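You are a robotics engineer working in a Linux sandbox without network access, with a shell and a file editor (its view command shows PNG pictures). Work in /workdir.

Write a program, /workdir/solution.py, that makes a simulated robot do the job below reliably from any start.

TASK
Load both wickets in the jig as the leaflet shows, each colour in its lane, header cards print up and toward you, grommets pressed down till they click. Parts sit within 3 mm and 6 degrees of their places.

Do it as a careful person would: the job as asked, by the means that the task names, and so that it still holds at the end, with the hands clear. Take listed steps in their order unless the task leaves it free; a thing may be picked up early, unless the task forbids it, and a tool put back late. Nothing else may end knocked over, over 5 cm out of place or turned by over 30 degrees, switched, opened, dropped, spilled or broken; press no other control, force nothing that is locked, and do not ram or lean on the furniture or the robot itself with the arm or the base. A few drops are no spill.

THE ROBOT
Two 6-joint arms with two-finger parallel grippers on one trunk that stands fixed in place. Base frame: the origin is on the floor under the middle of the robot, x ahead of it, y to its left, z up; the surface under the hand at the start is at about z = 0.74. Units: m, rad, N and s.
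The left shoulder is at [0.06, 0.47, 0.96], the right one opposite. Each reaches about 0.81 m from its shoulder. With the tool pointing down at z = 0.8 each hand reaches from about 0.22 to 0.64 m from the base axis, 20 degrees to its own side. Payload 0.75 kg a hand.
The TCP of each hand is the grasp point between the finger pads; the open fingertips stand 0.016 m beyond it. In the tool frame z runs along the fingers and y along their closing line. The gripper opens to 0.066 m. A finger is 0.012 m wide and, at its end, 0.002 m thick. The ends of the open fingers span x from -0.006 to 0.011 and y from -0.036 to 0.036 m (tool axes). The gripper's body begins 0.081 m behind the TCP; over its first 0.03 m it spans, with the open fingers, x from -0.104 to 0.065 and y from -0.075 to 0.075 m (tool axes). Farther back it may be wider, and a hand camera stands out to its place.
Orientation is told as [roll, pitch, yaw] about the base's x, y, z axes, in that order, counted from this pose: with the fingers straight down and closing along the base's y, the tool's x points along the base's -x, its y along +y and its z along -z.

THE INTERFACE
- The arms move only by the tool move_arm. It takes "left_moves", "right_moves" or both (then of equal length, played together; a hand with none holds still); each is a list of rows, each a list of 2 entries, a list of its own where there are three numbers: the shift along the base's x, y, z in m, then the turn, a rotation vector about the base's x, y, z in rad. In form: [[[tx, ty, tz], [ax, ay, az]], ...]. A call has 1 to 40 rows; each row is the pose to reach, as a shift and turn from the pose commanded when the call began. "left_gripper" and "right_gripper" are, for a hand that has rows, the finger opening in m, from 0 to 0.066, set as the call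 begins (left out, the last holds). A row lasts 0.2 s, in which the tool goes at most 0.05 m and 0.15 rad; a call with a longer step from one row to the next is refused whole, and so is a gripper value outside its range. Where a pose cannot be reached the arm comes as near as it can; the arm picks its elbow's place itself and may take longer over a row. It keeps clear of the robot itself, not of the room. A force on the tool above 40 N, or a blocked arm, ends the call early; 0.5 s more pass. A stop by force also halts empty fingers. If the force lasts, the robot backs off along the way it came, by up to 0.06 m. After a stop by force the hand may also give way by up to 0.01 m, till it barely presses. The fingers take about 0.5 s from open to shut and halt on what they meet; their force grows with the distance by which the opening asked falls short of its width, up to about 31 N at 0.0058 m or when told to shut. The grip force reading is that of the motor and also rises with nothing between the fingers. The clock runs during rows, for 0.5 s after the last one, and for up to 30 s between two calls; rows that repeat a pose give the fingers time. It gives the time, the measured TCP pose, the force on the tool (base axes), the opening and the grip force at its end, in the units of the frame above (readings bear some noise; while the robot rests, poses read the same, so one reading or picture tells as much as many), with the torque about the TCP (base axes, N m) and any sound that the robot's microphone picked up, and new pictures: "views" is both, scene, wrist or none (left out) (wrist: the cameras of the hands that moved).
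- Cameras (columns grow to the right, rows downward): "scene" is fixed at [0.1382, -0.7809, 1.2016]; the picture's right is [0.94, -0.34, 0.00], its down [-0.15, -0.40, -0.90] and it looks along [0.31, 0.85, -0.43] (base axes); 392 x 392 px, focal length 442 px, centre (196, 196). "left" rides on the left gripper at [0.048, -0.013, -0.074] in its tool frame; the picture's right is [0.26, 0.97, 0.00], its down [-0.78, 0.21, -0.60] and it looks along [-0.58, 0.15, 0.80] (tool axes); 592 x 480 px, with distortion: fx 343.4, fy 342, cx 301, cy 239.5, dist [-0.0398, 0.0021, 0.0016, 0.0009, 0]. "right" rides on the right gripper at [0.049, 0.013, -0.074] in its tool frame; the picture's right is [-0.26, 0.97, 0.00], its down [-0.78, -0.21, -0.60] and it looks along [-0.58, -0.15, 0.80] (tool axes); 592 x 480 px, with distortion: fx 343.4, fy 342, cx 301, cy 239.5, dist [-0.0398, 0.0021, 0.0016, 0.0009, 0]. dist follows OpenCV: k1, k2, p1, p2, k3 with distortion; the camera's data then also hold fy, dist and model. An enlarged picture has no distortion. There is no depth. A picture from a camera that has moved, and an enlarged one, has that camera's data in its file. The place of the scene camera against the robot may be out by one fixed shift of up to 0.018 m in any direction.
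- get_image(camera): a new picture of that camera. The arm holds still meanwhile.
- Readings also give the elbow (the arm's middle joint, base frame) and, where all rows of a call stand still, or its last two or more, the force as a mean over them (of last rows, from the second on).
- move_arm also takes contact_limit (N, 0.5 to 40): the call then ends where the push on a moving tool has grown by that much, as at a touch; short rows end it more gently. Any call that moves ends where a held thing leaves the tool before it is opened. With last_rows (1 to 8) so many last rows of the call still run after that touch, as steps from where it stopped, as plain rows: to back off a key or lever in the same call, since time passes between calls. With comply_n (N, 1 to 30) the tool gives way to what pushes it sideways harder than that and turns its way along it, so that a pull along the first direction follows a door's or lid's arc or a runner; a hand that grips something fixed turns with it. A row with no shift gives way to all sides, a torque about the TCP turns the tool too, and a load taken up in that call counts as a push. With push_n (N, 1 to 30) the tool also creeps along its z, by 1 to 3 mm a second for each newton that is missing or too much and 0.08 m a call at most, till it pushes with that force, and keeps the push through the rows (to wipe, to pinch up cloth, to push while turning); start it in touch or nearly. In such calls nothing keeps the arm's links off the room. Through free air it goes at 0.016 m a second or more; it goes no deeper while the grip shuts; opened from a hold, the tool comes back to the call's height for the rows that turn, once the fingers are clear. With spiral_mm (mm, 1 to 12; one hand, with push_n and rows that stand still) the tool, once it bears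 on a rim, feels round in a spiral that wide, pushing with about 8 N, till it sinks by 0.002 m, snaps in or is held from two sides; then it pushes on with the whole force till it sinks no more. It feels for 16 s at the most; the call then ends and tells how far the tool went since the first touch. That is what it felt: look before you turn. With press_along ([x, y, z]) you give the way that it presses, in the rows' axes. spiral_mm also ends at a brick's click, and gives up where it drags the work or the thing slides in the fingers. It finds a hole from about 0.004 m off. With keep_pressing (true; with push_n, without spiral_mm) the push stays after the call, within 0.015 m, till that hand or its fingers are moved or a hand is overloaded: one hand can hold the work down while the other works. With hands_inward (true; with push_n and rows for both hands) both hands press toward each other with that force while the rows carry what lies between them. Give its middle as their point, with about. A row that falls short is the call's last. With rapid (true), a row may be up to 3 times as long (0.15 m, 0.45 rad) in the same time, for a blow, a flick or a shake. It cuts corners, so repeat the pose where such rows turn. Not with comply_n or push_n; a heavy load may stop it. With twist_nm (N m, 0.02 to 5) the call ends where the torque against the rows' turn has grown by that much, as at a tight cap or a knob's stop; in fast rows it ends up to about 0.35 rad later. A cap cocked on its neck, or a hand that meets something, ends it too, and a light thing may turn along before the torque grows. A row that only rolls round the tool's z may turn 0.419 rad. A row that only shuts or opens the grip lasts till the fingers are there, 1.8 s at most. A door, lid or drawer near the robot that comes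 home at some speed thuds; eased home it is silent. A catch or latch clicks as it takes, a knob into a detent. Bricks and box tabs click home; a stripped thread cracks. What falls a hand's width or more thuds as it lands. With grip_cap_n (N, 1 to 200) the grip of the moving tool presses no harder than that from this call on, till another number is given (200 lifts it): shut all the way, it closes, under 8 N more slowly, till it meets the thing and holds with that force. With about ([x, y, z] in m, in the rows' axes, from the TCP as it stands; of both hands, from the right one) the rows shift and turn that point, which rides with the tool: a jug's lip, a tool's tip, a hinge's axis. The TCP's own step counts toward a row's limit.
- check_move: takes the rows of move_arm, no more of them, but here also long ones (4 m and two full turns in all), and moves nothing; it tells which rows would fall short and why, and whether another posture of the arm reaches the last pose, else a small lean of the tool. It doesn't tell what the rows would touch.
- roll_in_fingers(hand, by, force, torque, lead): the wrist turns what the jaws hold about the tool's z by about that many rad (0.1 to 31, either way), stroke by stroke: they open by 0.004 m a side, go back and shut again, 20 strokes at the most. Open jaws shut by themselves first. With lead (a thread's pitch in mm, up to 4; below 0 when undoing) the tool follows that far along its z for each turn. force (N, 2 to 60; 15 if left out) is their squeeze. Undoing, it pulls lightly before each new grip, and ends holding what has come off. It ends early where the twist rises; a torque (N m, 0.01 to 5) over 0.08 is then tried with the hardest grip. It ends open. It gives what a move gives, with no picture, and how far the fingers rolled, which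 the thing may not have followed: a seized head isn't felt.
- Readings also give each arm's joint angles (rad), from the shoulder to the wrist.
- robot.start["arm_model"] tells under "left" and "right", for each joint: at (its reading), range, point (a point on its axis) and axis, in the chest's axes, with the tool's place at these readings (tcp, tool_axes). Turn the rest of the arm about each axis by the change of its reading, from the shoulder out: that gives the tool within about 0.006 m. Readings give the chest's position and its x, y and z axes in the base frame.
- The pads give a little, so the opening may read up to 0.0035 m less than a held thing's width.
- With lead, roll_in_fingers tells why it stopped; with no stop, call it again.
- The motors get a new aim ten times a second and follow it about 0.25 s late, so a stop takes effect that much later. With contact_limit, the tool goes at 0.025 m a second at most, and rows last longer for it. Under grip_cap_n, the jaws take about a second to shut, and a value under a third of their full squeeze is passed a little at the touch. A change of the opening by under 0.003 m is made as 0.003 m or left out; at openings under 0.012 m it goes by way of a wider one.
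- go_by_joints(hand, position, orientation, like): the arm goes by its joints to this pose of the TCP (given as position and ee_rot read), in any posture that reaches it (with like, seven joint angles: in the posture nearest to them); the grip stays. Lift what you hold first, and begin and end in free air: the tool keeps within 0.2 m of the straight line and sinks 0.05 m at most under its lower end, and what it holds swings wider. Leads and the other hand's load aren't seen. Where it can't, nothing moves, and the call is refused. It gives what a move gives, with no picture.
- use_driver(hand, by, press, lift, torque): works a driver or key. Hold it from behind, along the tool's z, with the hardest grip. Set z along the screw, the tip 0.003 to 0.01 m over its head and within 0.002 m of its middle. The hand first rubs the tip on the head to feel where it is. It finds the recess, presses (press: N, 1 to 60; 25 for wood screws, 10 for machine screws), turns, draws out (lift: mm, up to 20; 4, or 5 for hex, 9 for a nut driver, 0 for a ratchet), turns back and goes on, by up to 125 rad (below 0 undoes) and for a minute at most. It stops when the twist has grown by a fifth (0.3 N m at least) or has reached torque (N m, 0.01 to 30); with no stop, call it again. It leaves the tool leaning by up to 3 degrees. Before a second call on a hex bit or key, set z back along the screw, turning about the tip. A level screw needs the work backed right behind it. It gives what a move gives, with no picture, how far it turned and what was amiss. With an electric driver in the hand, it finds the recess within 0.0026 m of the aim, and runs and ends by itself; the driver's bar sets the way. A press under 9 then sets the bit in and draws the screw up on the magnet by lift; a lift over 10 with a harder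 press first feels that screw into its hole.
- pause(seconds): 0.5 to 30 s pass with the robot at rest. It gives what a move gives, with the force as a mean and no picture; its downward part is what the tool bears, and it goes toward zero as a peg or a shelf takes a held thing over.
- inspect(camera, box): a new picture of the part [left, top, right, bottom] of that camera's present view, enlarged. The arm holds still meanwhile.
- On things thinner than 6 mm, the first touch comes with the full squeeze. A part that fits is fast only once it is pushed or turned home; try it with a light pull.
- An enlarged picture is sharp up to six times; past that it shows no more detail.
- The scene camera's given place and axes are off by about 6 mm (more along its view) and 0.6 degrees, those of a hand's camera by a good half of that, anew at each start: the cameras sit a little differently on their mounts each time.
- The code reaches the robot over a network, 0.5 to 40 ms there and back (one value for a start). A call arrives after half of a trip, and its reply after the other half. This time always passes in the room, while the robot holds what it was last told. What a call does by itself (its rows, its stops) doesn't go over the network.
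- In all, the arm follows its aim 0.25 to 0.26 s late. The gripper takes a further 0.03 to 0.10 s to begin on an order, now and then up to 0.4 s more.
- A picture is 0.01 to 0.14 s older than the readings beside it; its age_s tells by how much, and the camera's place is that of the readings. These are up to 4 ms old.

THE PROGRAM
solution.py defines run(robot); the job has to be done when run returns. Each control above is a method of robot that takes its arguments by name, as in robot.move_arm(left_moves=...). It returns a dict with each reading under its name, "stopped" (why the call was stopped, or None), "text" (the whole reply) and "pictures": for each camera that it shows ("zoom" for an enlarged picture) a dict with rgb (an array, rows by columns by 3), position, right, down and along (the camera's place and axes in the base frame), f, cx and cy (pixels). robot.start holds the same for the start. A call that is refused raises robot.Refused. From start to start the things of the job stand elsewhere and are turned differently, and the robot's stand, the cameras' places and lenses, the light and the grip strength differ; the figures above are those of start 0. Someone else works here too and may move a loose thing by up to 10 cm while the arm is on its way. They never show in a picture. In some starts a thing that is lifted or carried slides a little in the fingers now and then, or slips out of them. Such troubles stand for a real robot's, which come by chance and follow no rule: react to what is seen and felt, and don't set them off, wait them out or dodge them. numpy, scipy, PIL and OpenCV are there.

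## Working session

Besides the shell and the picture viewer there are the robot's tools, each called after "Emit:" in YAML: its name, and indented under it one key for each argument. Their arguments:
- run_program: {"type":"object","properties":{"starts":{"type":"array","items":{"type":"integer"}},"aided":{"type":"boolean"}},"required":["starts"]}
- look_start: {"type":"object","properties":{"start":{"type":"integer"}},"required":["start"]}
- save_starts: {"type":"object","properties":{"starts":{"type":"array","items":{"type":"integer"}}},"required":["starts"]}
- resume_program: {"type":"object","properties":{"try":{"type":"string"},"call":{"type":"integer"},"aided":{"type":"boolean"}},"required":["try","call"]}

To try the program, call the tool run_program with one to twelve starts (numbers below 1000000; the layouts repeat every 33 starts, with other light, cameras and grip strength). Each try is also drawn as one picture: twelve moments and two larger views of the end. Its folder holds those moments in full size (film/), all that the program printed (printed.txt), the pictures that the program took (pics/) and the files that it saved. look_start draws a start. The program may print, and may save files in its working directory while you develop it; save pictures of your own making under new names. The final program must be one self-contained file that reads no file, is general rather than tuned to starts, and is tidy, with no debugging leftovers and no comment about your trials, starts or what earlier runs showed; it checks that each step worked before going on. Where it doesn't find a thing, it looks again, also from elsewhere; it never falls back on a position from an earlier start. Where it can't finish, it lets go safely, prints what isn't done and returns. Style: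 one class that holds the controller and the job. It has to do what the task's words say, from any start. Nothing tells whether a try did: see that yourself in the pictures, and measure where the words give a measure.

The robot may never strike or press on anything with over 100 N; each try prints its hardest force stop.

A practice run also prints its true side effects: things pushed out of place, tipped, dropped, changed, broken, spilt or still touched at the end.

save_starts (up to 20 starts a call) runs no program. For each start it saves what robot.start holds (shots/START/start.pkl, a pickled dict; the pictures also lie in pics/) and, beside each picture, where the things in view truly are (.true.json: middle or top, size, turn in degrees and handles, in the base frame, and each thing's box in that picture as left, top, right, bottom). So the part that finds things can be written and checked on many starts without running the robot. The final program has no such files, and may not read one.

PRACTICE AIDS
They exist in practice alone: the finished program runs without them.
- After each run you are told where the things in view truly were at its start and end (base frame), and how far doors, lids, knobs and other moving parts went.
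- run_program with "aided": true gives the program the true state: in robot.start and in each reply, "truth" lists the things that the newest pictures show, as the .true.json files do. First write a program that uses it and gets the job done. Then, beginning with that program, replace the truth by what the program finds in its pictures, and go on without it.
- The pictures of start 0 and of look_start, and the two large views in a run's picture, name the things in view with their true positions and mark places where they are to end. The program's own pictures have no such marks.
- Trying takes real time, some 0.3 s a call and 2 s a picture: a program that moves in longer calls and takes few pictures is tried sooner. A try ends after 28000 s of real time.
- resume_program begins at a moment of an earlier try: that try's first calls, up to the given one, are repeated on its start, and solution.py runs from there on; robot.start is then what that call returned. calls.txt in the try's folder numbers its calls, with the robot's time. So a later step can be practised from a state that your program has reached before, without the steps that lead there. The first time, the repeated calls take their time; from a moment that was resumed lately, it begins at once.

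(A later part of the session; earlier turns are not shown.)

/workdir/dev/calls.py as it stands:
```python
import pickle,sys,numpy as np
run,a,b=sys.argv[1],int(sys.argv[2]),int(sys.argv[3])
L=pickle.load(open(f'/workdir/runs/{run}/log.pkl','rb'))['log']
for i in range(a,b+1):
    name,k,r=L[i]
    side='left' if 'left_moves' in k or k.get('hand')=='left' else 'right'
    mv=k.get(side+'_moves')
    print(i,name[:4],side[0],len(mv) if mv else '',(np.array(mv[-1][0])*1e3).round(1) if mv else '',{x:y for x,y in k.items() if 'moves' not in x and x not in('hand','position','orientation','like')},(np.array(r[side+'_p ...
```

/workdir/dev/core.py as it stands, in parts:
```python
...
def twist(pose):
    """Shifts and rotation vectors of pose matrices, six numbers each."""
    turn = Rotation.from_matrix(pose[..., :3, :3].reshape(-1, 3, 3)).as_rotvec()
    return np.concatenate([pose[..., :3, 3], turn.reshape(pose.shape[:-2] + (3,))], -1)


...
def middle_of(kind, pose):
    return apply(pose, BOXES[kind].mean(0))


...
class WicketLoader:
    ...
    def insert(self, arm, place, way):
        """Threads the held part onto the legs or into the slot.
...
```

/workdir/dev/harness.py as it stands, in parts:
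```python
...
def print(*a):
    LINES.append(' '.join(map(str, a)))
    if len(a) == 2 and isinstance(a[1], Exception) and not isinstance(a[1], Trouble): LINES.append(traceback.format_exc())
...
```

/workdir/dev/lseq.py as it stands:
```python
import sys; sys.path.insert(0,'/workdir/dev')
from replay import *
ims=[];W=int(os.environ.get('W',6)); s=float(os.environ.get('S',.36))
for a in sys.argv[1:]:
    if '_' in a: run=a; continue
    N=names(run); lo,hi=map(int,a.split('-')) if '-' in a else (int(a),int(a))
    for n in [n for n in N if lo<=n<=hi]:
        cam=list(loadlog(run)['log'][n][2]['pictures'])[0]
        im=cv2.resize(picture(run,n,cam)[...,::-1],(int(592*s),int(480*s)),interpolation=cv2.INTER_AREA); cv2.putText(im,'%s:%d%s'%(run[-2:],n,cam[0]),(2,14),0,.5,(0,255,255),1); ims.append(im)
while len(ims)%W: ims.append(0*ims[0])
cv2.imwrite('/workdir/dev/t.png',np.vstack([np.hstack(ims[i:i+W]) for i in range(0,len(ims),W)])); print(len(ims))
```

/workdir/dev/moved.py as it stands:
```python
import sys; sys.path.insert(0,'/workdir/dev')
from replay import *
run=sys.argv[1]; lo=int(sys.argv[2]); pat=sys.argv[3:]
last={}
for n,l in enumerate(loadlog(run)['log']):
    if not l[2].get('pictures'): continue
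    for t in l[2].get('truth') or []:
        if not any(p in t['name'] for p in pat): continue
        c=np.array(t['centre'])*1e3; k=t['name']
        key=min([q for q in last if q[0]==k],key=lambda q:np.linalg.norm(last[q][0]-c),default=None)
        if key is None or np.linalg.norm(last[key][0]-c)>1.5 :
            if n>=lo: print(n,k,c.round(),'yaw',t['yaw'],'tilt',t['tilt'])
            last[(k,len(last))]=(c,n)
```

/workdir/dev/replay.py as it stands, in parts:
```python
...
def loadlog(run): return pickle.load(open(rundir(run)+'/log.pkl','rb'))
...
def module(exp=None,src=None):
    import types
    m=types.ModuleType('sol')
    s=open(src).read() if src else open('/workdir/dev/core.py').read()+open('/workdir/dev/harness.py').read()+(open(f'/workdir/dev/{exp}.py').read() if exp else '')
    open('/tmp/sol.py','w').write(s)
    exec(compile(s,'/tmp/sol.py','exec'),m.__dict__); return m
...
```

Emit:
resume_program:
  try: "050_start64"
  call: 1015
  aided: true

```text
start 64: the program ran to its end; ended at 1792 s after 131 calls; force stops 0; side effects: none; picture: runs/053_start64/film.png
truly, at the start (base frame, m): wire wicket middle [0.601, 0.227, 0.786], turned -82.0 degrees; backing card middle [0.353, 0.457, 0.756], turned -82.0 degrees; blue bag wad middle [0.368, 0.256, 0.747], turned -86.0 degrees; blue bag wad middle [0.329, 0.358, 0.747], turned -84.0 degrees; header card middle [0.504, 0.478, 0.756], turned -82.0 degrees; wire wicket middle [0.617, -0.003, 0.786], turned -76.0 degrees; backing card middle [0.378, -0.257, 0.756], turned -101.0 degrees; pink bag wad middle [0.328, -0.057, 0.747], turned -84.0 degrees; pink bag wad middle [0.323, -0.163, 0.747], turned -88.0 degrees; header card middle [0.527, -0.287, 0.756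], turned -101.0 degrees; rubber grommet middle [0.429, 0.573, 0.746], turned 97.0 degrees; rubber grommet middle [0.454, 0.343, 0.746], turned 155.0 degrees; rubber grommet middle [0.586, 0.124, 0.746], turned -131.0 degrees; rubber grommet middle [0.466, -0.112, 0.746], turned 131.0 degrees; card rest middle [0.424, -0.266, 0.747], turned -101.0 degrees; wire holder middle [0.601, 0.227, 0.753], turned -82.0 degrees
truly, at the end (base frame, m): backing card middle [0.403, 0.152, 0.768], turned -90.0 degrees; blue bag wad middle [0.403, 0.152, 0.777], turned -90.0 degrees; blue bag wad middle [0.403, 0.152, 0.791], turned -90.0 degrees; header card middle [0.475, 0.152, 0.8], turned -90.0 degrees; wire wicket middle [0.48, 0.048, 0.786], turned -90.0 degrees; backing card middle [0.403, 0.047, 0.768], turned -90.0 degrees; pink bag wad middle [0.403, 0.048, 0.777], turned -90.0 degrees; pink bag wad middle [0.402, 0.047, 0.791], turned -90.0 degrees; header card middle [0.474, 0.048, 0.8], turned -90.0 degrees; rubber grommet middle [0.48, 0.136, 0.808], turned 104.0 degrees; rubber grommet middle [0.538, 0.083, 0.746], turned -144.0 degrees; wire holder middle [0.616, -0.004, 0.753], turned -75.0 degrees; wire holder middle [0.599, 0.226, 0.753], turned -82.0 degrees; leaflet middle [0.766, 0.132, 0.873], turned -89.0 degrees; card rest middle [0.424, -0.266, 0.747], turned -101.0 degrees; card rest middle [0.4, 0.463, 0.747], turned -82.0 degrees
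real 175 s ["Trouble: the grommet isn't where it was", "Trouble: the grommet isn't where it was", 'Trouble: the fingers missed the grommet', "Trouble: the grommet isn't where it was", "Trouble: the grommet can't be reached", "Trouble: the grommet isn't where it was"]
```

```bash
cd /workdir && sed -n 1,56p runs/050_start60/dev.txt | cut -c1-130; python dev/moved.py 050_start60 0 wicket; echo; python dev/moved.py 050_start49 300 backing blue | tail -12; echo; python dev/moved.py 052_start49 0 backing blue wicket| tail -22; grep -v best_fit runs/052_start49/dev.txt | cut -c1-150
```

```text
[76] PICK wick l c0.4 y-0 l10 at(0,0,68)
  [108] thread x13 (-1.8 0.9 -7.1)
  [119] seated [0.  0.1 0.2] s0.92 true[-0. -0. -0.] y0 t0 
[119] PICK wick r c3.2 y45 l25 at(1,-15,50)
  [155] thread x17 (-1.6 0.1 -6.0)
  [174] seated [0. 0. 0.] s0.18 true[-44. -17. -18.] y25 t90 
[174] PICK back l c1.1 y-0 l-15 at(-62,0,-1)
  [208] thread x17 (-2.2 1.3 -8.2)
  [223] seated [-1.  -0.6 -0.8] s0.89 true[0. 1. 1.] y0 t0 
[223] PICK back r c2.3 y-0 l20 at(-92,0,-0)
  [261] thread x13 (-1.0 -2.0 -6.4)
  [274] seated [-1.1  0.3  2.6] s0.75 true[-1. -0.  0.] y0 t3 
[274] PICK AGAIN backing
  [304] seated [-1.   0.3  2.4] s0.88 true[-0.  1.  1.] y0 t3 
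[304] PICK AGAIN backing
  [331] seated [-0.2 -0.2  2.2] s0.95 true[0. 0. 1.] y0 t3 
[331] PICK blue l c0.5 y-0 l-5 at(-77,0,4)
  [365] thread x13 (-1.6 0.3 -6.5)
  [379] seated [-0.8  0.4 -0.2] s0.97 true[-0.  1.  0.] y0 t0 
[379] PICK pink r c2.1 y-0 l20 at(-92,0,6)
  [416] thread x19 (-1.1 -2.0 -8.9)
  [435] seated [-0.   1.   2.8] s0.90 true[ 0. -0.  0.] y1 t3 
[435] PICK AGAIN pink
  [469] seated [-0.4  0.3  2.4] s0.99 true[-1. -0.  1.] y0 t3 
[469] PICK blue l c0.6 y-0 l-5 at(-77,0,4)
  [499] thread x11 (-0.5 1.0 -9.3)
  [513] seated [-0.8  1.  -0.2] s0.87 true[-0.  0.  0.] y0 t0 
[513] PICK pink r c2.1 y-0 l20 at(-92,0,6)
  [554] thread x18 (-1.0 0.3 -6.1)
  [576] seated [-0.6  0.6  2.4] s0.90 true[-0.  0.  1.] y0 t3 
[576] PICK AGAIN pink
  [619] seated [-0.6  0.3  2.3] s0.96 true[-0. -0.  1.] y0 t3 
[619] PICK head l c0.5 y-0 l5 at(-1,0,-2)
  [625] PRINT 0.072 1.00
  [661] thread x22 (-1.4 1.4 -7.9)
  [672] seated [-0.1 -0.   0.1] s0.74 true[ 0.  0. -0.] y0 t0 
[672] PICK head r c4.8 y-0 l5 at(-1,0,-2) VIA(-173,-170,0,-40)
  [679] PRINT 0.066 1.00
  [691] put_down (-172.8 -170.3 0.0|0.0 0.0 -40.4)
[703] PICK head l c1.5 y-0 l15 at(-1,0,-1)
  [709] PRINT 0.083 1.00
  [742] thread x16 (-0.5 0.5 -6.4)
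  [769] seated [-1.3  3.6  3.7] s0.93 true[-1.  0.  0.] y1 t3 
[769] PICK AGAIN header
  [773] PRINT 0.076 1.00
  [789] seated [-0.6  1.1  3.7] s0.91 true[-0. -0.  0.] y0 t3 
[789] PICK AGAIN header
  [793] PRINT 0.079 1.00
  [817] seated [-0.4  1.8  4. ] s0.92 true[0. 0. 0.] y0 t3 
[817] PICK grom l c0.4 y-0 l5 at(0,0,7)
  [852] thread x15 (-1.1 2.0 -6.1)
  [877] seated [ 0.1 -0.5  0.5] s0.84 true[-0.  1.  1.] y138 t0 snap
[877] PICK grom l c1.6 y180 l-15 at(0,0,7)
  [894] DROP grommet [  7.  20. 139.]
Trouble: dropped
  [906] best_fit grommet 5s #223 0.24 0.66 0.70 -> 0.70
0 wire wicket [534. 319. 786.] yaw -58.0 tilt 0
0 wire wicket [495. -85. 786.] yaw -86.0 tilt 0
92 wire wicket [530. 319. 818.] yaw -58.0 tilt 0
95 wire wicket [495. 152. 815.] yaw -90.0 tilt 1
109 wire wicket [479. 152. 800.] yaw -90.0 tilt 1
117 wire wicket [480. 152. 786.] yaw -90.0 tilt 0
135 wire wicket [493. -86. 818.] yaw -86.0 tilt 0
138 wire wicket [488.  54. 820.] yaw -93.0 tilt 2
156 wire wicket [476.  46. 807.] yaw -92.0 tilt 2
172 wire wicket [436.  31. 768.] yaw -65.0 tilt 90
302 wire wicket [437.  29. 768.] yaw -65.0 tilt 90
329 wire wicket [437.  27. 768.] yaw -65.0 tilt 90
366 wire wicket [478. 152. 786.] yaw -90.0 tilt 3
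853 wire wicket [479. 153. 787.] yaw -90.0 tilt 3
1160 wire wicket [437.  25. 768.] yaw -65.0 tilt 90
1343 wire wicket [420. -10. 755.] yaw -102.0 tilt 90

326 backing card [ 386. -352.  791.] yaw -88.0 tilt 0
330 backing card [421. -55. 808.] yaw -89.0 tilt 0
351 backing card [453. -53. 822.] yaw -89.0 tilt 1
362 backing card [453. -53. 768.] yaw -90.0 tilt 0
380 blue bag wad [370. 203. 781.] yaw -12.0 tilt 0
383 blue bag wad [419.  53. 808.] yaw -90.0 tilt 0
407 blue bag wad [450.  53. 828.] yaw -90.0 tilt 2
417 blue bag wad [452.  53. 777.] yaw -90.0 tilt 0
493 blue bag wad [549. 460. 781.] yaw 102.0 tilt 0
516 blue bag wad [453.  52. 829.] yaw -90.0 tilt 1
525 blue bag wad [453.  52. 791.] yaw -89.0 tilt 0
1129 blue bag wad [451.  52. 791.] yaw -90.0 tilt 0

6 wire wicket [530.  52. 786.] yaw -90.0 tilt 0
6 backing card [452.  53. 768.] yaw -90.0 tilt 0
6 blue bag wad [452.  52. 777.] yaw -90.0 tilt 0
6 blue bag wad [452.  52. 791.] yaw -90.0 tilt 0
6 wire wicket [529. -52. 786.] yaw -90.0 tilt 1
6 backing card [453. -53. 768.] yaw -90.0 tilt 0
62 wire wicket [529.  51. 787.] yaw -90.0 tilt 4
62 backing card [453.  56. 768.] yaw -94.0 tilt 0
62 blue bag wad [452.  55. 777.] yaw -93.0 tilt 0
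  [28] FOUND grommet [28. 62. 31.] y176 t6 true[-0. -1.  1.] y261 t0
[28] PICK AGAIN grommet
Trouble: the fingers missed the grommet
  [78] FOUND grommet [25. 61. 31.] y-33 t6 true[ 0. -0.  1.] y262 t0
[78] PICK AGAIN grommet
Trouble: the grommet doesn't show in the fingers
  [115] put_down (-208.6 209.2 1.0|2.6 6.6 -92.1)
[126] PICK grom l c1.7 y15 l20 at(0,0,6)
Trouble: the left arm stays off its aim
  [149] put_down (3.6 260.1 0.1|-0.1 -0.4 -53.6)
[164] PICK grom l c1.8 y15 l20 at(0,0,6)
  [204] thread x20 (-0.1 0.8 -6.1)
  [232] seated [-0.2 -0.1  0.1] s0.85 true[ 0.  0. -0.] y245 t0 snap
[232] PICK grom r c1.6 y15 l20 at(0,0,6)
  [271] thread x18 (-0.4 -0.3 -7.8)
  [297] seated [ 0.3 -0.6 -0.2] s0.87 true[-0.  1.  0.] y100 t0 snap
[297] PICK grom r c1.2 y60 l15 at(0,0,7)
  [339] thread x24 (-2.6 -2.2 -9.3)
  [369] seated [-0.2 -0.5  0.2] s0.89 true[ 0.  1. -0.] y-78 t0 snap
Done: both wickets are loaded.
```

```bash
cd /workdir && python dev/calls.py 050_start60 136 172 | cut -c1-150; W=3 S=.7 python dev/lseq.py 050_start60 120-174; python - <<'E'
import sys; sys.path.insert(0,'/workdir/dev')
from replay import *
m=module(src='/workdir/dev/core.py')
for i,f in enumerate(loadlog('050_start60')['fits']):
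    n=f['views'][-1][0]
    if 130<=n<=175 and len(f['views'])<3: print(i,n,f['kind'],'%.2f'%f['support'],(f['pose'][:3,3]*1e3).round(1),np.degrees(m.twist(f['pose'])[3:]).round(1),(m.middle_of(f['kind'],f['pose'])*1e3).round(1))
for n in (135,138,156):
    print([t for t in loadlog('050_start60')['log'][n][2]['truth'] if 'wicket' in t['name']])
E
grep -h "seated" runs/0[2-5]*/dev.txt | grep -o " s[0-9.]* " | sort | uniq -c | head -40 | tr '\n' ';'
```

```text
136 move r 13 [-13.6 140.1  -1.8] {} [482.2  39.  855. ] [-6.9, -8.9, 0.1] 2.6 32.9 
137 move r 5 [  4.3  -1.  -10.3] {} [486.1  38.4 844.3] [-7.8, -8.5, 0.9] 2.6 32.8 
138 move r 1 [0. 0. 0.] {'views': 'wrist'} [486.2  38.5 844.3] [-6.5, -8.9, 0.8] 2.6 33.1 
139 move r 5 [-11.9  -6.3  20.2] {} [476.3  28.9 848.6] [9.5, 10.4, -2.3] 2.6 32.9 
140 move r 4 [ -3.1  -0.4 -22.1] {} [474.4  29.  843.4] [-6.4, -8.9, -0.1] 2.6 33.1 
141 move r 2 [0.8 1.3 0.7] {} [474.4  30.9 844. ] [-6.0, -8.3, -0.4] 2.6 32.6 
142 move r 2 [0.9 0.1 0.3] {} [476.3  32.4 843.8] [2.4, 2.8, 1.4] 2.6 33.5 
143 move r 2 [-0.3 -0.9 -0.4] {} [475.3  31.4 841.7] [0.8, 1.0, 0.3] 2.6 33.3 
144 move r 2 [-0.2 -0.3 -2. ] {} [474.9  30.8 840.2] [-3.4, -4.1, 0.4] 2.6 33.3 
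145 move r 2 [-0.2 -0.3 -2. ] {} [474.9  30.8 840.1] [-2.5, -3.6, 1.9] 2.6 33.2 
146 move r 2 [-0.2 -0.3 -2. ] {} [474.7  30.6 839.3] [0.6, 0.1, 0.8] 2.6 32.5 
147 move r 2 [ 0.4 -0.1  0.1] {} [474.7  30.5 839. ] [0.2, 0.0, 2.4] 2.6 32.7 
148 move r 2 [-0.2 -0.3 -2. ] {} [474.6  30.6 838. ] [1.1, 2.0, 1.3] 2.6 32.9 
149 move r 2 [ 0.3 -0.3 -0. ] {} [474.6  30.5 837.7] [1.2, 1.3, 2.1] 2.6 33.0 
150 move r 2 [-0.2 -0.3 -2. ] {} [472.3  30.2 833.5] [-5.8, -6.6, -0.3] 2.6 33.0 
151 move r 2 [-0.2 -0.3 -2. ] {} [473.3  30.2 833.8] [-1.8, -2.0, 2.1] 2.6 32.8 
152 move r 2 [-0.2 -0.3 -2. ] {} [473.3  30.1 833.5] [1.1, 2.0, 1.8] 2.6 33.0 
153 move r 2 [-0.2 -0.3 -2. ] {} [473.4  29.5 831.9] [-4.8, -6.2, 3.0] 2.6 32.7 
154 move r 2 [-0.2 -0.3 -2. ] {} [473.4  29.5 831.8] [-4.3, -4.1, 4.8] 2.6 32.4 
155 move r 2 [-0.2 -0.3 -2. ] {} [473.9  30.1 831.5] [1.1, 0.7, 4.7] 2.6 33.0 
156 move r 1 [0. 0. 0.] {'views': 'wrist'} [474.2  30.2 831.4] [2.1, 2.6, 4.8] 2.6 33.2 
157 move r 7 [ -0.6  -0.3 -13.4] {} [478.6  32.  830.5] [2.4, 3.4, 13.6] 2.6 32.6 
158 move r 2 [-2.3 -1.4 -1.2] {} [478.5  31.9 830.4] [2.4, 2.4, 12.7] 2.6 33.1 
159 move r 2 [-2.3 -1.5 -1.1] {} [475.4  30.2 829.1] [-1.2, -1.8, 11.1] 2.6 32.7 
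160 move r 2 [-0.3 -0.3 -2. ] {} [475.2  30.4 829.1] [4.2, 4.0, 14.2] 2.6 33.4 
161 move r 2 [-0.3 -0.3 -2. ] {} [475.1  30.4 829.1] [-0.7, -1.1, 14.9] 2.6 33.0 
162 move r 2 [-0.3 -0.4 -2. ] {} [475.   30.5 829.1] [0.3, 0.9, 15.6] 2.6 32.9 
163 move r 2 [-0.3 -0.4 -2. ] {} [475.   30.6 829.1] [0.0, 0.4, 16.2] 2.6 33.0 
164 move r 2 [-0.3 -0.4 -2. ] {} [474.2  30.2 828.1] [-4.8, -6.8, 16.9] 2.6 33.1 
165 move r 2 [ 0.6 -0.2  0.1] {} [474.4  30.2 827.9] [-0.8, 0.4, 16.6] 2.6 32.9 
166 move r 2 [ 0.6 -0.3  0.1] {} [474.7  30.  827.7] [-1.6, -1.5, 17.1] 2.6 32.8 
167 move r 2 [-0.3 -0.4 -2. ] {} [475.1  30.3 826.7] [0.9, 2.1, 16.8] 2.6 33.1 
168 move r 3 [0. 0. 0.] {'grip_cap_n': 200, 'right_gripper': 0.0166} [474.8  30.4 827.2] [-2.4, -2.6, 0.4] 16.5 0.1 
169 move r 5 [ 3.5  4.4 26.2] {} [468.6  23.  805.8] [7.7, 9.6, -2.2] 16.5 0.1 
170 move r 9 [-2.9 -0.4 42.1] {} [466.3  22.1 844.3] [1.0, 0.6, -3.1] 16.5 0.1 
171 move r 3 [0. 0. 0.] {'grip_cap_n': 200, 'right_gripper': 0.066} [466.5  23.6 846.7] [2.4, 3.3, -2.3] 66.0 0.0 
172 move r 1 [0. 0. 0.] {'views': 'wrist'} [466.6  23.7 847. ] [3.2, 4.1, -3.4] 66.0 0.1 
9
83 135 wicket 0.80 [  14.5 -184.5   35.7] [ 0.5 -0.2  5. ] [  14.4 -184.9   76.7]
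84 135 wicket 0.85 [  16.  -183.1   32.9] [ 1.3 -1.1  6.2] [  15.2 -184.    73.9]
85 135 wicket 0.82 [  14.4 -184.6   36. ] [0.  0.3 5.3] [  14.6 -184.6   77. ]
86 135 wicket 0.82 [  16.1 -182.9   32.4] [ 1.2 -1.   6.4] [  15.5 -183.8   73.4]
87 135 wicket 0.86 [  16.6 -182.4   31.7] [ 1.2 -1.   6.9] [  15.9 -183.4   72.7]
88 135 wicket 0.83 [  16.  -183.    32.9] [ 1.3 -1.1  6.3] [  15.3 -184.    73.8]
89 135 wicket 0.89 [  16.6 -182.3   31.5] [ 1.2 -1.   6.9] [  16.  -183.2   72.5]
90 135 wicket 0.85 [  16.9 -182.1   31. ] [ 1.4 -1.2  7.1] [  16.1 -183.1   72. ]
91 135 wicket 0.85 [  16.6 -182.4   31.7] [ 1.2 -1.   6.9] [  15.9 -183.3   72.6]
92 138 wicket 0.86 [ 10.6 -43.7  32.8] [-0.2  0.4 -0. ] [ 10.9 -43.5  73.8]
93 138 wicket 0.86 [ 10.6 -43.6  32.8] [-0.1  0.4 -0. ] [ 10.9 -43.5  73.8]
94 138 wicket 0.85 [ 10.6 -43.7  32.9] [-0.3  0.5 -0. ] [ 10.9 -43.5  73.9]
95 138 jig 0.94 [-0.1 -0.1 -0. ] [-0.1 -0.1  0. ] [-75.1  -0.1  12.9]
96 156 wicket 0.96 [ -2.3 -51.8  19.9] [-0.2  1.   0.2] [ -1.5 -51.7  60.9]
97 156 wicket 0.93 [ -2.8 -52.2  19.8] [-0.8  1.8  0.1] [ -1.5 -51.6  60.8]
98 156 wicket 0.93 [ -2.  -51.6  19.9] [-0.2  0.9  0.4] [ -1.4 -51.5  60.9]
99 174 wicket 0.18 [  5.1 -55.3   1.1] [ -0.5 -11.5  -3.9] [ -3.1 -54.7  41.2]
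[{'name': 'wire wicket', 'centre': [0.48, 0.152, 0.786], 'size': [0.036, 0.004, 0.082], 'yaw': -90.0, 'tilt': 0, 'foot_top_z': [0.745, 0.827]}, {'name': 'wire wicket', 'centre': [0.493, -0.086, 0.818], 'size': [0.036, 0.004, 0.082], 'yaw': -86.0, 'tilt': 0, 'foot_top_z': [0.777, 0.859]}]
[{'name': 'wire wicket', 'centre': [0.48, 0.152, 0.786], 'size': [0.036, 0.004, 0.082], 'yaw': -90.0, 'tilt': 0, 'foot_top_z': [0.745, 0.827]}, {'name': 'wire wicket', 'centre': [0.488, 0.054, 0.82], 'size': [0.036, 0.004, 0.082], 'yaw': -93.0, 'tilt': 2, 'foot_top_z': [0.778, 0.861]}]
[{'name': 'wire wicket', 'centre': [0.48, 0.152, 0.786], 'size': [0.036, 0.004, 0.082], 'yaw': -90.0, 'tilt': 0, 'foot_top_z': [0.745, 0.827]}, {'name': 'wire wicket', 'centre': [0.476, 0.046, 0.807], 'size': [0.036, 0.004, 0.082], 'yaw': -92.0, 'tilt': 2, 'foot_top_z': [0.766, 0.848]}]
      1  s0.15 ;      1  s0.18 ;      1  s0.27 ;      1  s0.49 ;      1  s0.53 ;      1  s0.59 ;      1  s0.62 ;      1  s0.64 ;      1  s0.65 ;      2  s0.66 ;      1  s0.67 ;      3  s0.69 ;      1  s0.70 ;      1  s0.71 ;      3  s0.72 ;      2  s0.73 ;      6  s0.74 ;      3  s0.75 ;      8  s0.76 ;      2  s0.77 ;     15  s0.78 ;      9  s0.79 ;      8  s0.80 ;     12  s0.81 ;     16  s0.82 ;     20  s0.83 ;     34  s0.84 ;     35  s0.85 ;     36  s0.86 ;     44  s0.87 ;     50  s0.88 ;     47  s0.89 ;     43  s0.90 ;     50  s0.91 ;     38  s0.92 ;     27  s0.93 ;     27  s0.94 ;     24  s0.95 ;     15  s0.96 ;     10  s0.97 ;
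```

View /workdir/dev/t.png

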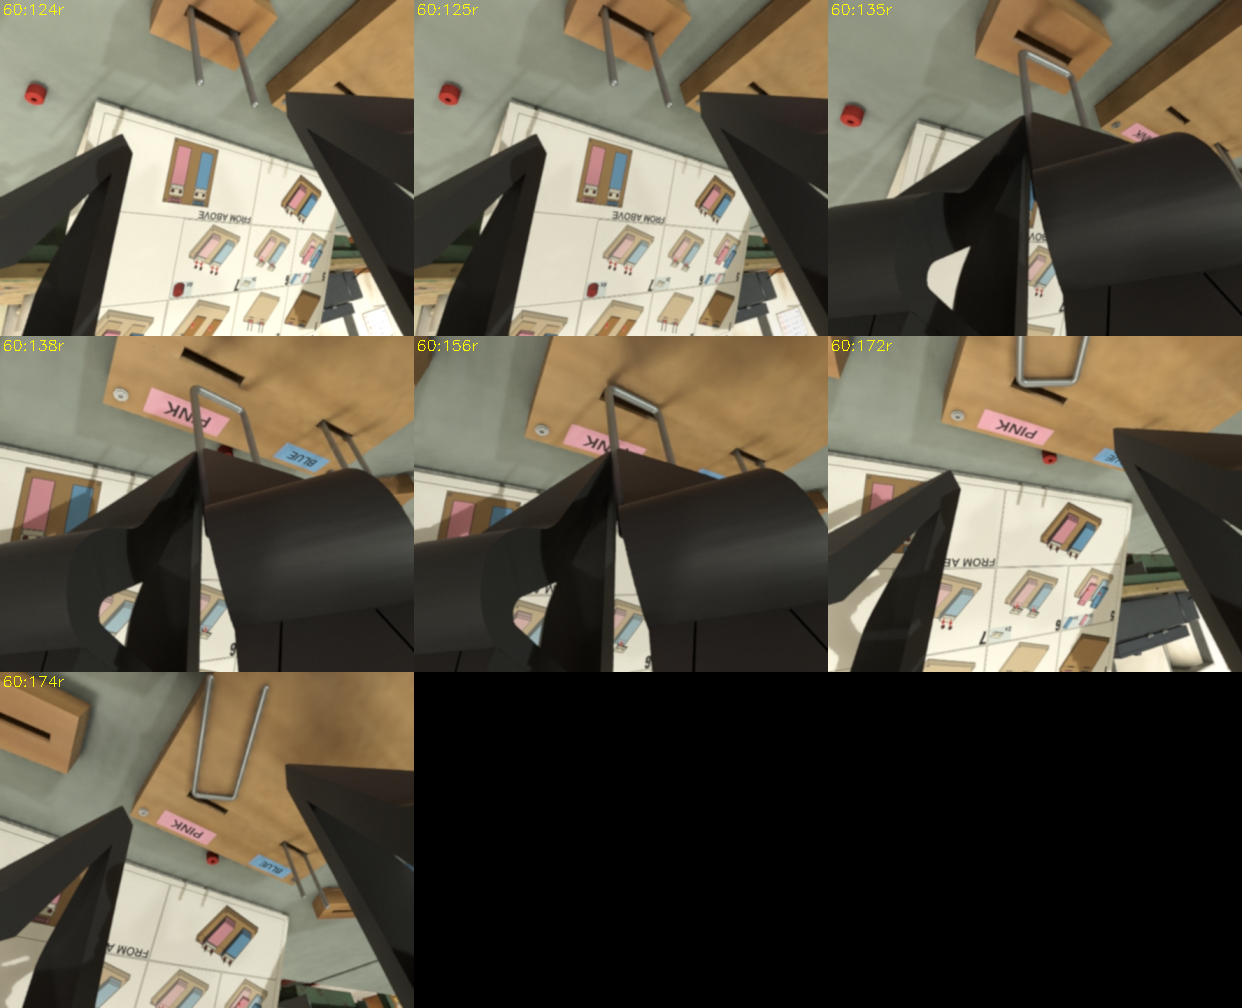

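```bash
cd /workdir && grep "seated" runs/0[2-5]*/dev.txt | grep " s0.\(4\|5\|6[0-7]\)" | cut -c1-130; python dev/calls.py 052_start49 29 58 | cut -c1-130; grep -v best_fit runs/053_start64/dev.txt | cut -c1-150;  grep -v best_fit runs/051_start60/dev.txt | cut -c1-150 | head -24
```

```text
runs/035_start12/dev.txt:  [380] seated [-0.6  1.9 -0.2] s0.66 true[-0. -1.  0.] y0 t0 
runs/035_start12/dev.txt:  [656] seated [ 0.1 -0.5  0.2] s0.59 true[-1. -2. -0.] y0 t0 
runs/035_start12/dev.txt:  [761] seated [ 1.  -0.9 -0.5] s0.66 true[-1.  1.  1.] y33 t1 snap
runs/035_start12/dev.txt:  [827] seated [ 1.4 -0.9 -0.1] s0.67 true[-1.  1.  1.] y-5 t1 snap
runs/035_start19/dev.txt:  [833] seated [4.2 0.7 0.5] s0.62 true[ 2. -1. -0.] y197 t0 
runs/045_start109/dev.txt:  [300] seated [-0.5  0.9 -0.2] s0.65 true[-0. -1.  0.] y0 t0 
runs/050_start49/dev.txt:  [1188] seated [2.3 3.9 1. ] s0.53 true[ 2.  2. -1.] y63 t0 
runs/050_start58/dev.txt:  [334] seated [-0.2  0.2  0.1] s0.64 true[-1. -0. -0.] y1 t0 
runs/051_start60/dev.txt:  [487] seated [0. 0. 0.] s0.49 true[0. 0. 5.] y241 t3 
29 move l 19 [-11.3   2.4  -4.1] {'left_gripper': 0.066} [561.5  59.7 897.6] [12.2, -7.8, -0.7] 65.5 0.0 
30 move l 18 [ -9.1   4.1 -93. ] {'left_gripper': 0.066} [553.3  64.2 826.9] [0.7, -0.8, 2.0] 65.5 0.2 
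31 move l 5 [ -1.1  -1.3 -13.7] {} [551.7  62.3 811.8] [-0.2, -0.1, 2.0] 65.5 0.0 
32 move l 1 [0. 0. 0.] {'views': 'wrist'} [551.6  62.3 811.6] [0.1, -0.1, 1.8] 65.5 0.1 
33 move l 1 [0. 0. 0.] {'views': 'wrist'} [551.5  62.3 811.3] [-0.3, 0.7, 1.9] 65.5 0.1 
34 move l 3 [0. 0. 0.] {'grip_cap_n': 200, 'left_gripper': 0.029} [552.3  64.7 810.1] [-4.9, 3.8, 1.7] 28.6 0.1 
35 move l 5 [ -0.6  -2.5 -11.1] {} [554.1  63.6 801.7] [-1.2, 2.3, 2.0] 28.6 0.4 
36 move l 4 [-2.7 -1.6 -2.7] {} [552.5  63.8 796.5] [3.3, -0.6, 1.5] 28.6 0.7 
37 move l 4 [-0.7 -2.6  4. ] {} [551.4  63.9 797.9] [-8.9, 8.4, 0.7] 28.7 0.5 
38 move l 5 [ 0.   1.3 -4.1] {} [551.9  63.6 796.8] [-0.1, 2.2, 2.7] 28.7 0.6 
39 move l 2 [-0.4 -1.1  0.2] {} [552.   63.6 796.7] [-2.7, 5.5, 2.9] 28.7 0.5 
40 move l 2 [-0.4 -1.1  0.2] {} [552.   63.6 796.6] [-5.8, 7.2, 2.8] 28.7 0.9 
41 move l 2 [-0.4 -1.1  0.2] {} [552.7  63.  795.8] [4.1, 0.5, 4.3] 28.8 0.9 
42 move l 2 [-1.  -0.7 -0. ] {} [552.7  62.9 795.8] [-0.2, 3.1, 2.4] 28.9 1.3 
43 move l 6 [ 2.7  2.9 -4.7] {} [553.5  63.  795.7] [-3.6, 5.7, 6.2] 28.9 0.9 
44 move l 2 [-1.6 -0.7 -0.3] {} [553.5  63.  795.6] [-2.6, 4.5, 5.9] 28.7 0.5 
45 move l 2 [-1.6 -0.6 -0.3] {} [553.6  63.1 795.6] [-6.3, 7.1, 4.1] 28.6 0.1 
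46 move l 2 [-1.6 -0.7 -0.3] {} [553.7  63.3 795.2] [8.2, -3.0, 8.4] 28.4 0.0 
47 move l 2 [-1.6 -0.9 -0.2] {} [553.4  63.3 795.4] [-2.1, 4.3, 5.3] 28.3 0.0 
48 move l 2 [-1.4 -0.8 -0.2] {} [553.4  63.4 795.3] [4.5, 0.3, 7.4] 28.3 0.0 
49 move l 2 [-1.5 -0.9 -0.1] {} [551.7  63.7 795.2] [1.8, 2.4, 5.6] 28.3 0.0 
50 move l 2 [-0.2 -1.2  0.2] {} [551.7  63.6 795.2] [-4.0, 7.4, 4.0] 28.4 0.0 
51 move l 2 [-0.2 -1.1  0.2] {} [551.9  63.4 795.1] [3.3, 3.0, 7.2] 28.6 0.1 
52 move l 2 [-0.4 -1.   0.1] {} [551.8  63.3 795.2] [0.6, 4.0, 6.4] 28.7 0.1 
53 move l 8 [ 7.8  8.9 -9. ] {} [553.7  62.6 795. ] [-6.7, 7.3, 12.9] 28.8 0.5 
54 move l 8 [ 2.2  0.1 -2.9] {} [555.1  62.1 795.1] [-6.7, 8.9, 17.6] 29.2 2.6 
55 move l 8 [ 2.3 -0.5 -0.5] {} [556.   61.7 795. ] [-5.6, 7.5, 19.0] 29.6 3.3 
56 move l 3 [0. 0. 0.] {'grip_cap_n': 9, 'left_gripper': 0.0} [558.8  66.3 783.5] [-8.8, 8.9, 6.7] 9.8 12.4 
57 move l 3 [0. 0. 0.] {'grip_cap_n': 200, 'left_gripper': 0.0238} [559.4  64.4 786. ] [4.8, -3.2, 0.9] 23.5 0.0 
58 move l 5 [ 5.4 -4.  27.4] {} [558.   63.2 786.2] [15.3, -7.6, -3.4] 23.8 0.4 
  [17] FOUND grommet [ 59. -17.   4.] y145 t3 true[-1.  0.  2.] y-52 t0
[17] SHOVE
Trouble: the grommet isn't where it was
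  [38] FOUND grommet [ 59. -17.   4.] y172 t2 true[-1.  0.  2.] y-52 t0
[38] SHOVE
Trouble: the grommet isn't where it was
  [60] FOUND grommet [ 59. -17.   5.] y147 t1 true[-1.  0.  1.] y-52 t0
[60] PICK AGAIN grommet
Trouble: the fingers missed the grommet
  [89] FOUND grommet [ 58. -17.   4.] y144 t2 true[-0.  0.  2.] y-54 t0
[89] SHOVE
Trouble: the grommet isn't where it was
  [110] FOUND grommet [ 58. -17.   4.] y152 t2 true[-0.  0.  2.] y-54 t0
[110] SHOVE
Trouble: the grommet can't be reached
  [124] FOUND grommet [ 58. -17.   4.] y150 t2 true[-0.  0.  2.] y-54 t0
[124] SHOVE
Trouble: the grommet isn't where it was
  [16] FOUND grommet [ 9. -7. 33.] y96 t88 true[-0.  0.  0.] y-81 t90
[16] PICK grom l c15.4 y-165 l-45 at(0,0,6)
Trouble: the grommet isn't where it was
  [36] FOUND grommet [ 9. -8. 33.] y-84 t91 true[-0.  1.  0.] y-81 t90
[36] PICK AGAIN grommet
  [55] put_down (-57.1 195.8 7.2|60.9 74.0 -59.3)
[68] PICK grom l c6.1 y180 l-40 at(0,0,6)
  [109] thread x20 (1.5 -1.6 -2.6)
  [134] thread x18 (-0.8 1.4 -6.7)
  [159] seated [-0.2 -0.2  0.5] s0.78 true[ 0.  0. -1.] y200 t180 snap
[159] PICK grom r c3.6 y30 l30 at(0,0,6)
Trouble: the grommet isn't where it was
  [178] FOUND grommet [ 216. -302.    6.] y86 t3 true[ 0. -1. -0.] y262 t0
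[178] PICK grom r c4.8 y-60 l30 at(0,0,6)
  [214] thread x14 (-1.7 -0.1 -6.8)
  [260] seated [ 0.2 -0.7  2.8] s0.76 true[-1. -0.  1.] y-67 t3 
[260] PICK AGAIN grommet
  [316] seated [-2.5 -1.7  2.2] s0.81 true[-0.  1.  2.] y-62 t3 
[316] PICK AGAIN grommet
  [365] seated [-2.4 -2.5  2.6] s0.87 true[-1.  0.  1.] y-62 t3 
[365] PICK grom r c2.5 y-75 l25 at(0,0,6)
  [404] thread x21 (-0.9 -0.1 -6.1)
  [440] seated [ 3.4 -1.4  2.9] s0.78 true[-1. -1.  2.] y243 t3 
[440] PICK AGAIN grommet
```

```bash
cd /workdir && grep -n "" runs/053_start64/dev.txt | head -0; python - <<'E'
import sys; sys.path.insert(0,'/workdir/dev')
from replay import *
for run,rng in (('053_start64',[(18,26),(39,47),(61,66),(90,97),(125,131)]),('051_start60',[(17,24)])):
  for i,f in enumerate(loadlog(run)['fits']):
    n=f['views'][-1][0]
    if any(a<=n<=b for a,b in rng) and len(f['views'])==1: print(run,i,n,f['kind'],'%.2f'%f['support'],(f['pose'][:3,3]*1e3).round(1))
E
W=4 S=.54 python dev/lseq.py 053_start64 18-23 39-45 61-66 90-96 125-130 051_start60 17-22; python dev/calls.py 053_start64 61 76 | cut -c1-130
```

```text
053_start64 8 21 grommet 0.91 [ 59.  -17.6  -2.1]
053_start64 17 43 grommet 1.00 [ 58.9 -17.1  -1.8]
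053_start64 26 64 grommet 0.90 [ 58.  -16.7  -0.7]
053_start64 27 65 grommet 0.92 [ 58.2 -16.6  -0.6]
053_start64 36 93 grommet 1.00 [ 58.8 -17.7  -2. ]
053_start64 53 130 grommet 1.00 [ 55.1 -16.3  -1.9]
051_start60 6 20 grommet 0.00 [ 10.  -13.1  32.7]
8
61 move l 20 [-12.2  10.5  20.3] {'left_gripper': 0.029} [550.8  82.5 895.3] [12.8, -8.6, 0.3] 28.9 0.0 
62 move l 20 [ -12.3    9.4 -114.5] {'left_gripper': 0.029} [539.3  91.7 800.7] [1.4, -0.7, 2.6] 28.9 0.0 
63 move l 5 [ -0.8  -0.  -12.6] {} [537.7  92.3 787.2] [-2.1, 2.2, 1.8] 28.9 0.1 
64 move l 1 [0. 0. 0.] {'views': 'wrist'} [537.6  92.3 787.1] [-2.1, 1.8, 2.4] 28.9 0.0 
65 move l 1 [0. 0. 0.] {'views': 'wrist'} [537.6  92.3 786.9] [-1.9, 1.4, 1.6] 28.9 0.1 
66 move l 3 [0. 0. 0.] {'grip_cap_n': 200, 'left_gripper': 0.029} [537.5  92.3 786.7] [-2.4, 1.6, 1.5] 28.9 0.1 
67 move l 5 [  0.2  -0.1 -11.2] {} [537.2  91.9 773.5] [4.1, -3.0, 0.6] 28.9 0.1 
68 move l 5 [ 0.  -0.  -2.2] {} [537.7  91.7 773.3] [0.8, -0.5, 2.2] 28.9 0.0 
69 move l 7 [ 0.1 -0.  -6. ] {} [538.3  92.4 770.1] [-4.1, 3.0, 3.9] 28.9 0.1 
70 move l 7 [ 1.1 -0.7 -6.5] {} [541.2  94.  764.6] [-2.8, 3.5, 4.4] 28.9 0.1 
71 move l 5 [ 0.  -0.  -2.3] {} [542.3  94.1 762.4] [-3.5, 3.3, 6.8] 28.9 0.1 
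72 move l 3 [0. 0. 0.] {'grip_cap_n': 9, 'left_gripper': 0.0} [542.2  93.3 760.1] [-5.1, 4.0, 2.7] 12.2 7.4 
73 move l 3 [0. 0. 0.] {'grip_cap_n': 200, 'left_gripper': 0.0262} [542.2  89.9 762.4] [4.3, -2.4, 3.5] 25.8 0.1 
74 move l 5 [ 6.6 -4.2 26.3] {} [542.  90. 767.] [10.8, -6.5, -3.6] 26.2 0.1 
75 move l 9 [-1.7  1.5 43.8] {} [539.9  91.4 806.6] [2.3, -0.3, -3.4] 26.2 0.0 
76 move l 3 [0. 0. 0.] {'grip_cap_n': 200, 'left_gripper': 0.066} [539.9  91.  807.1] [2.4, -1.8, -3.9] 66.1 0.0 
```

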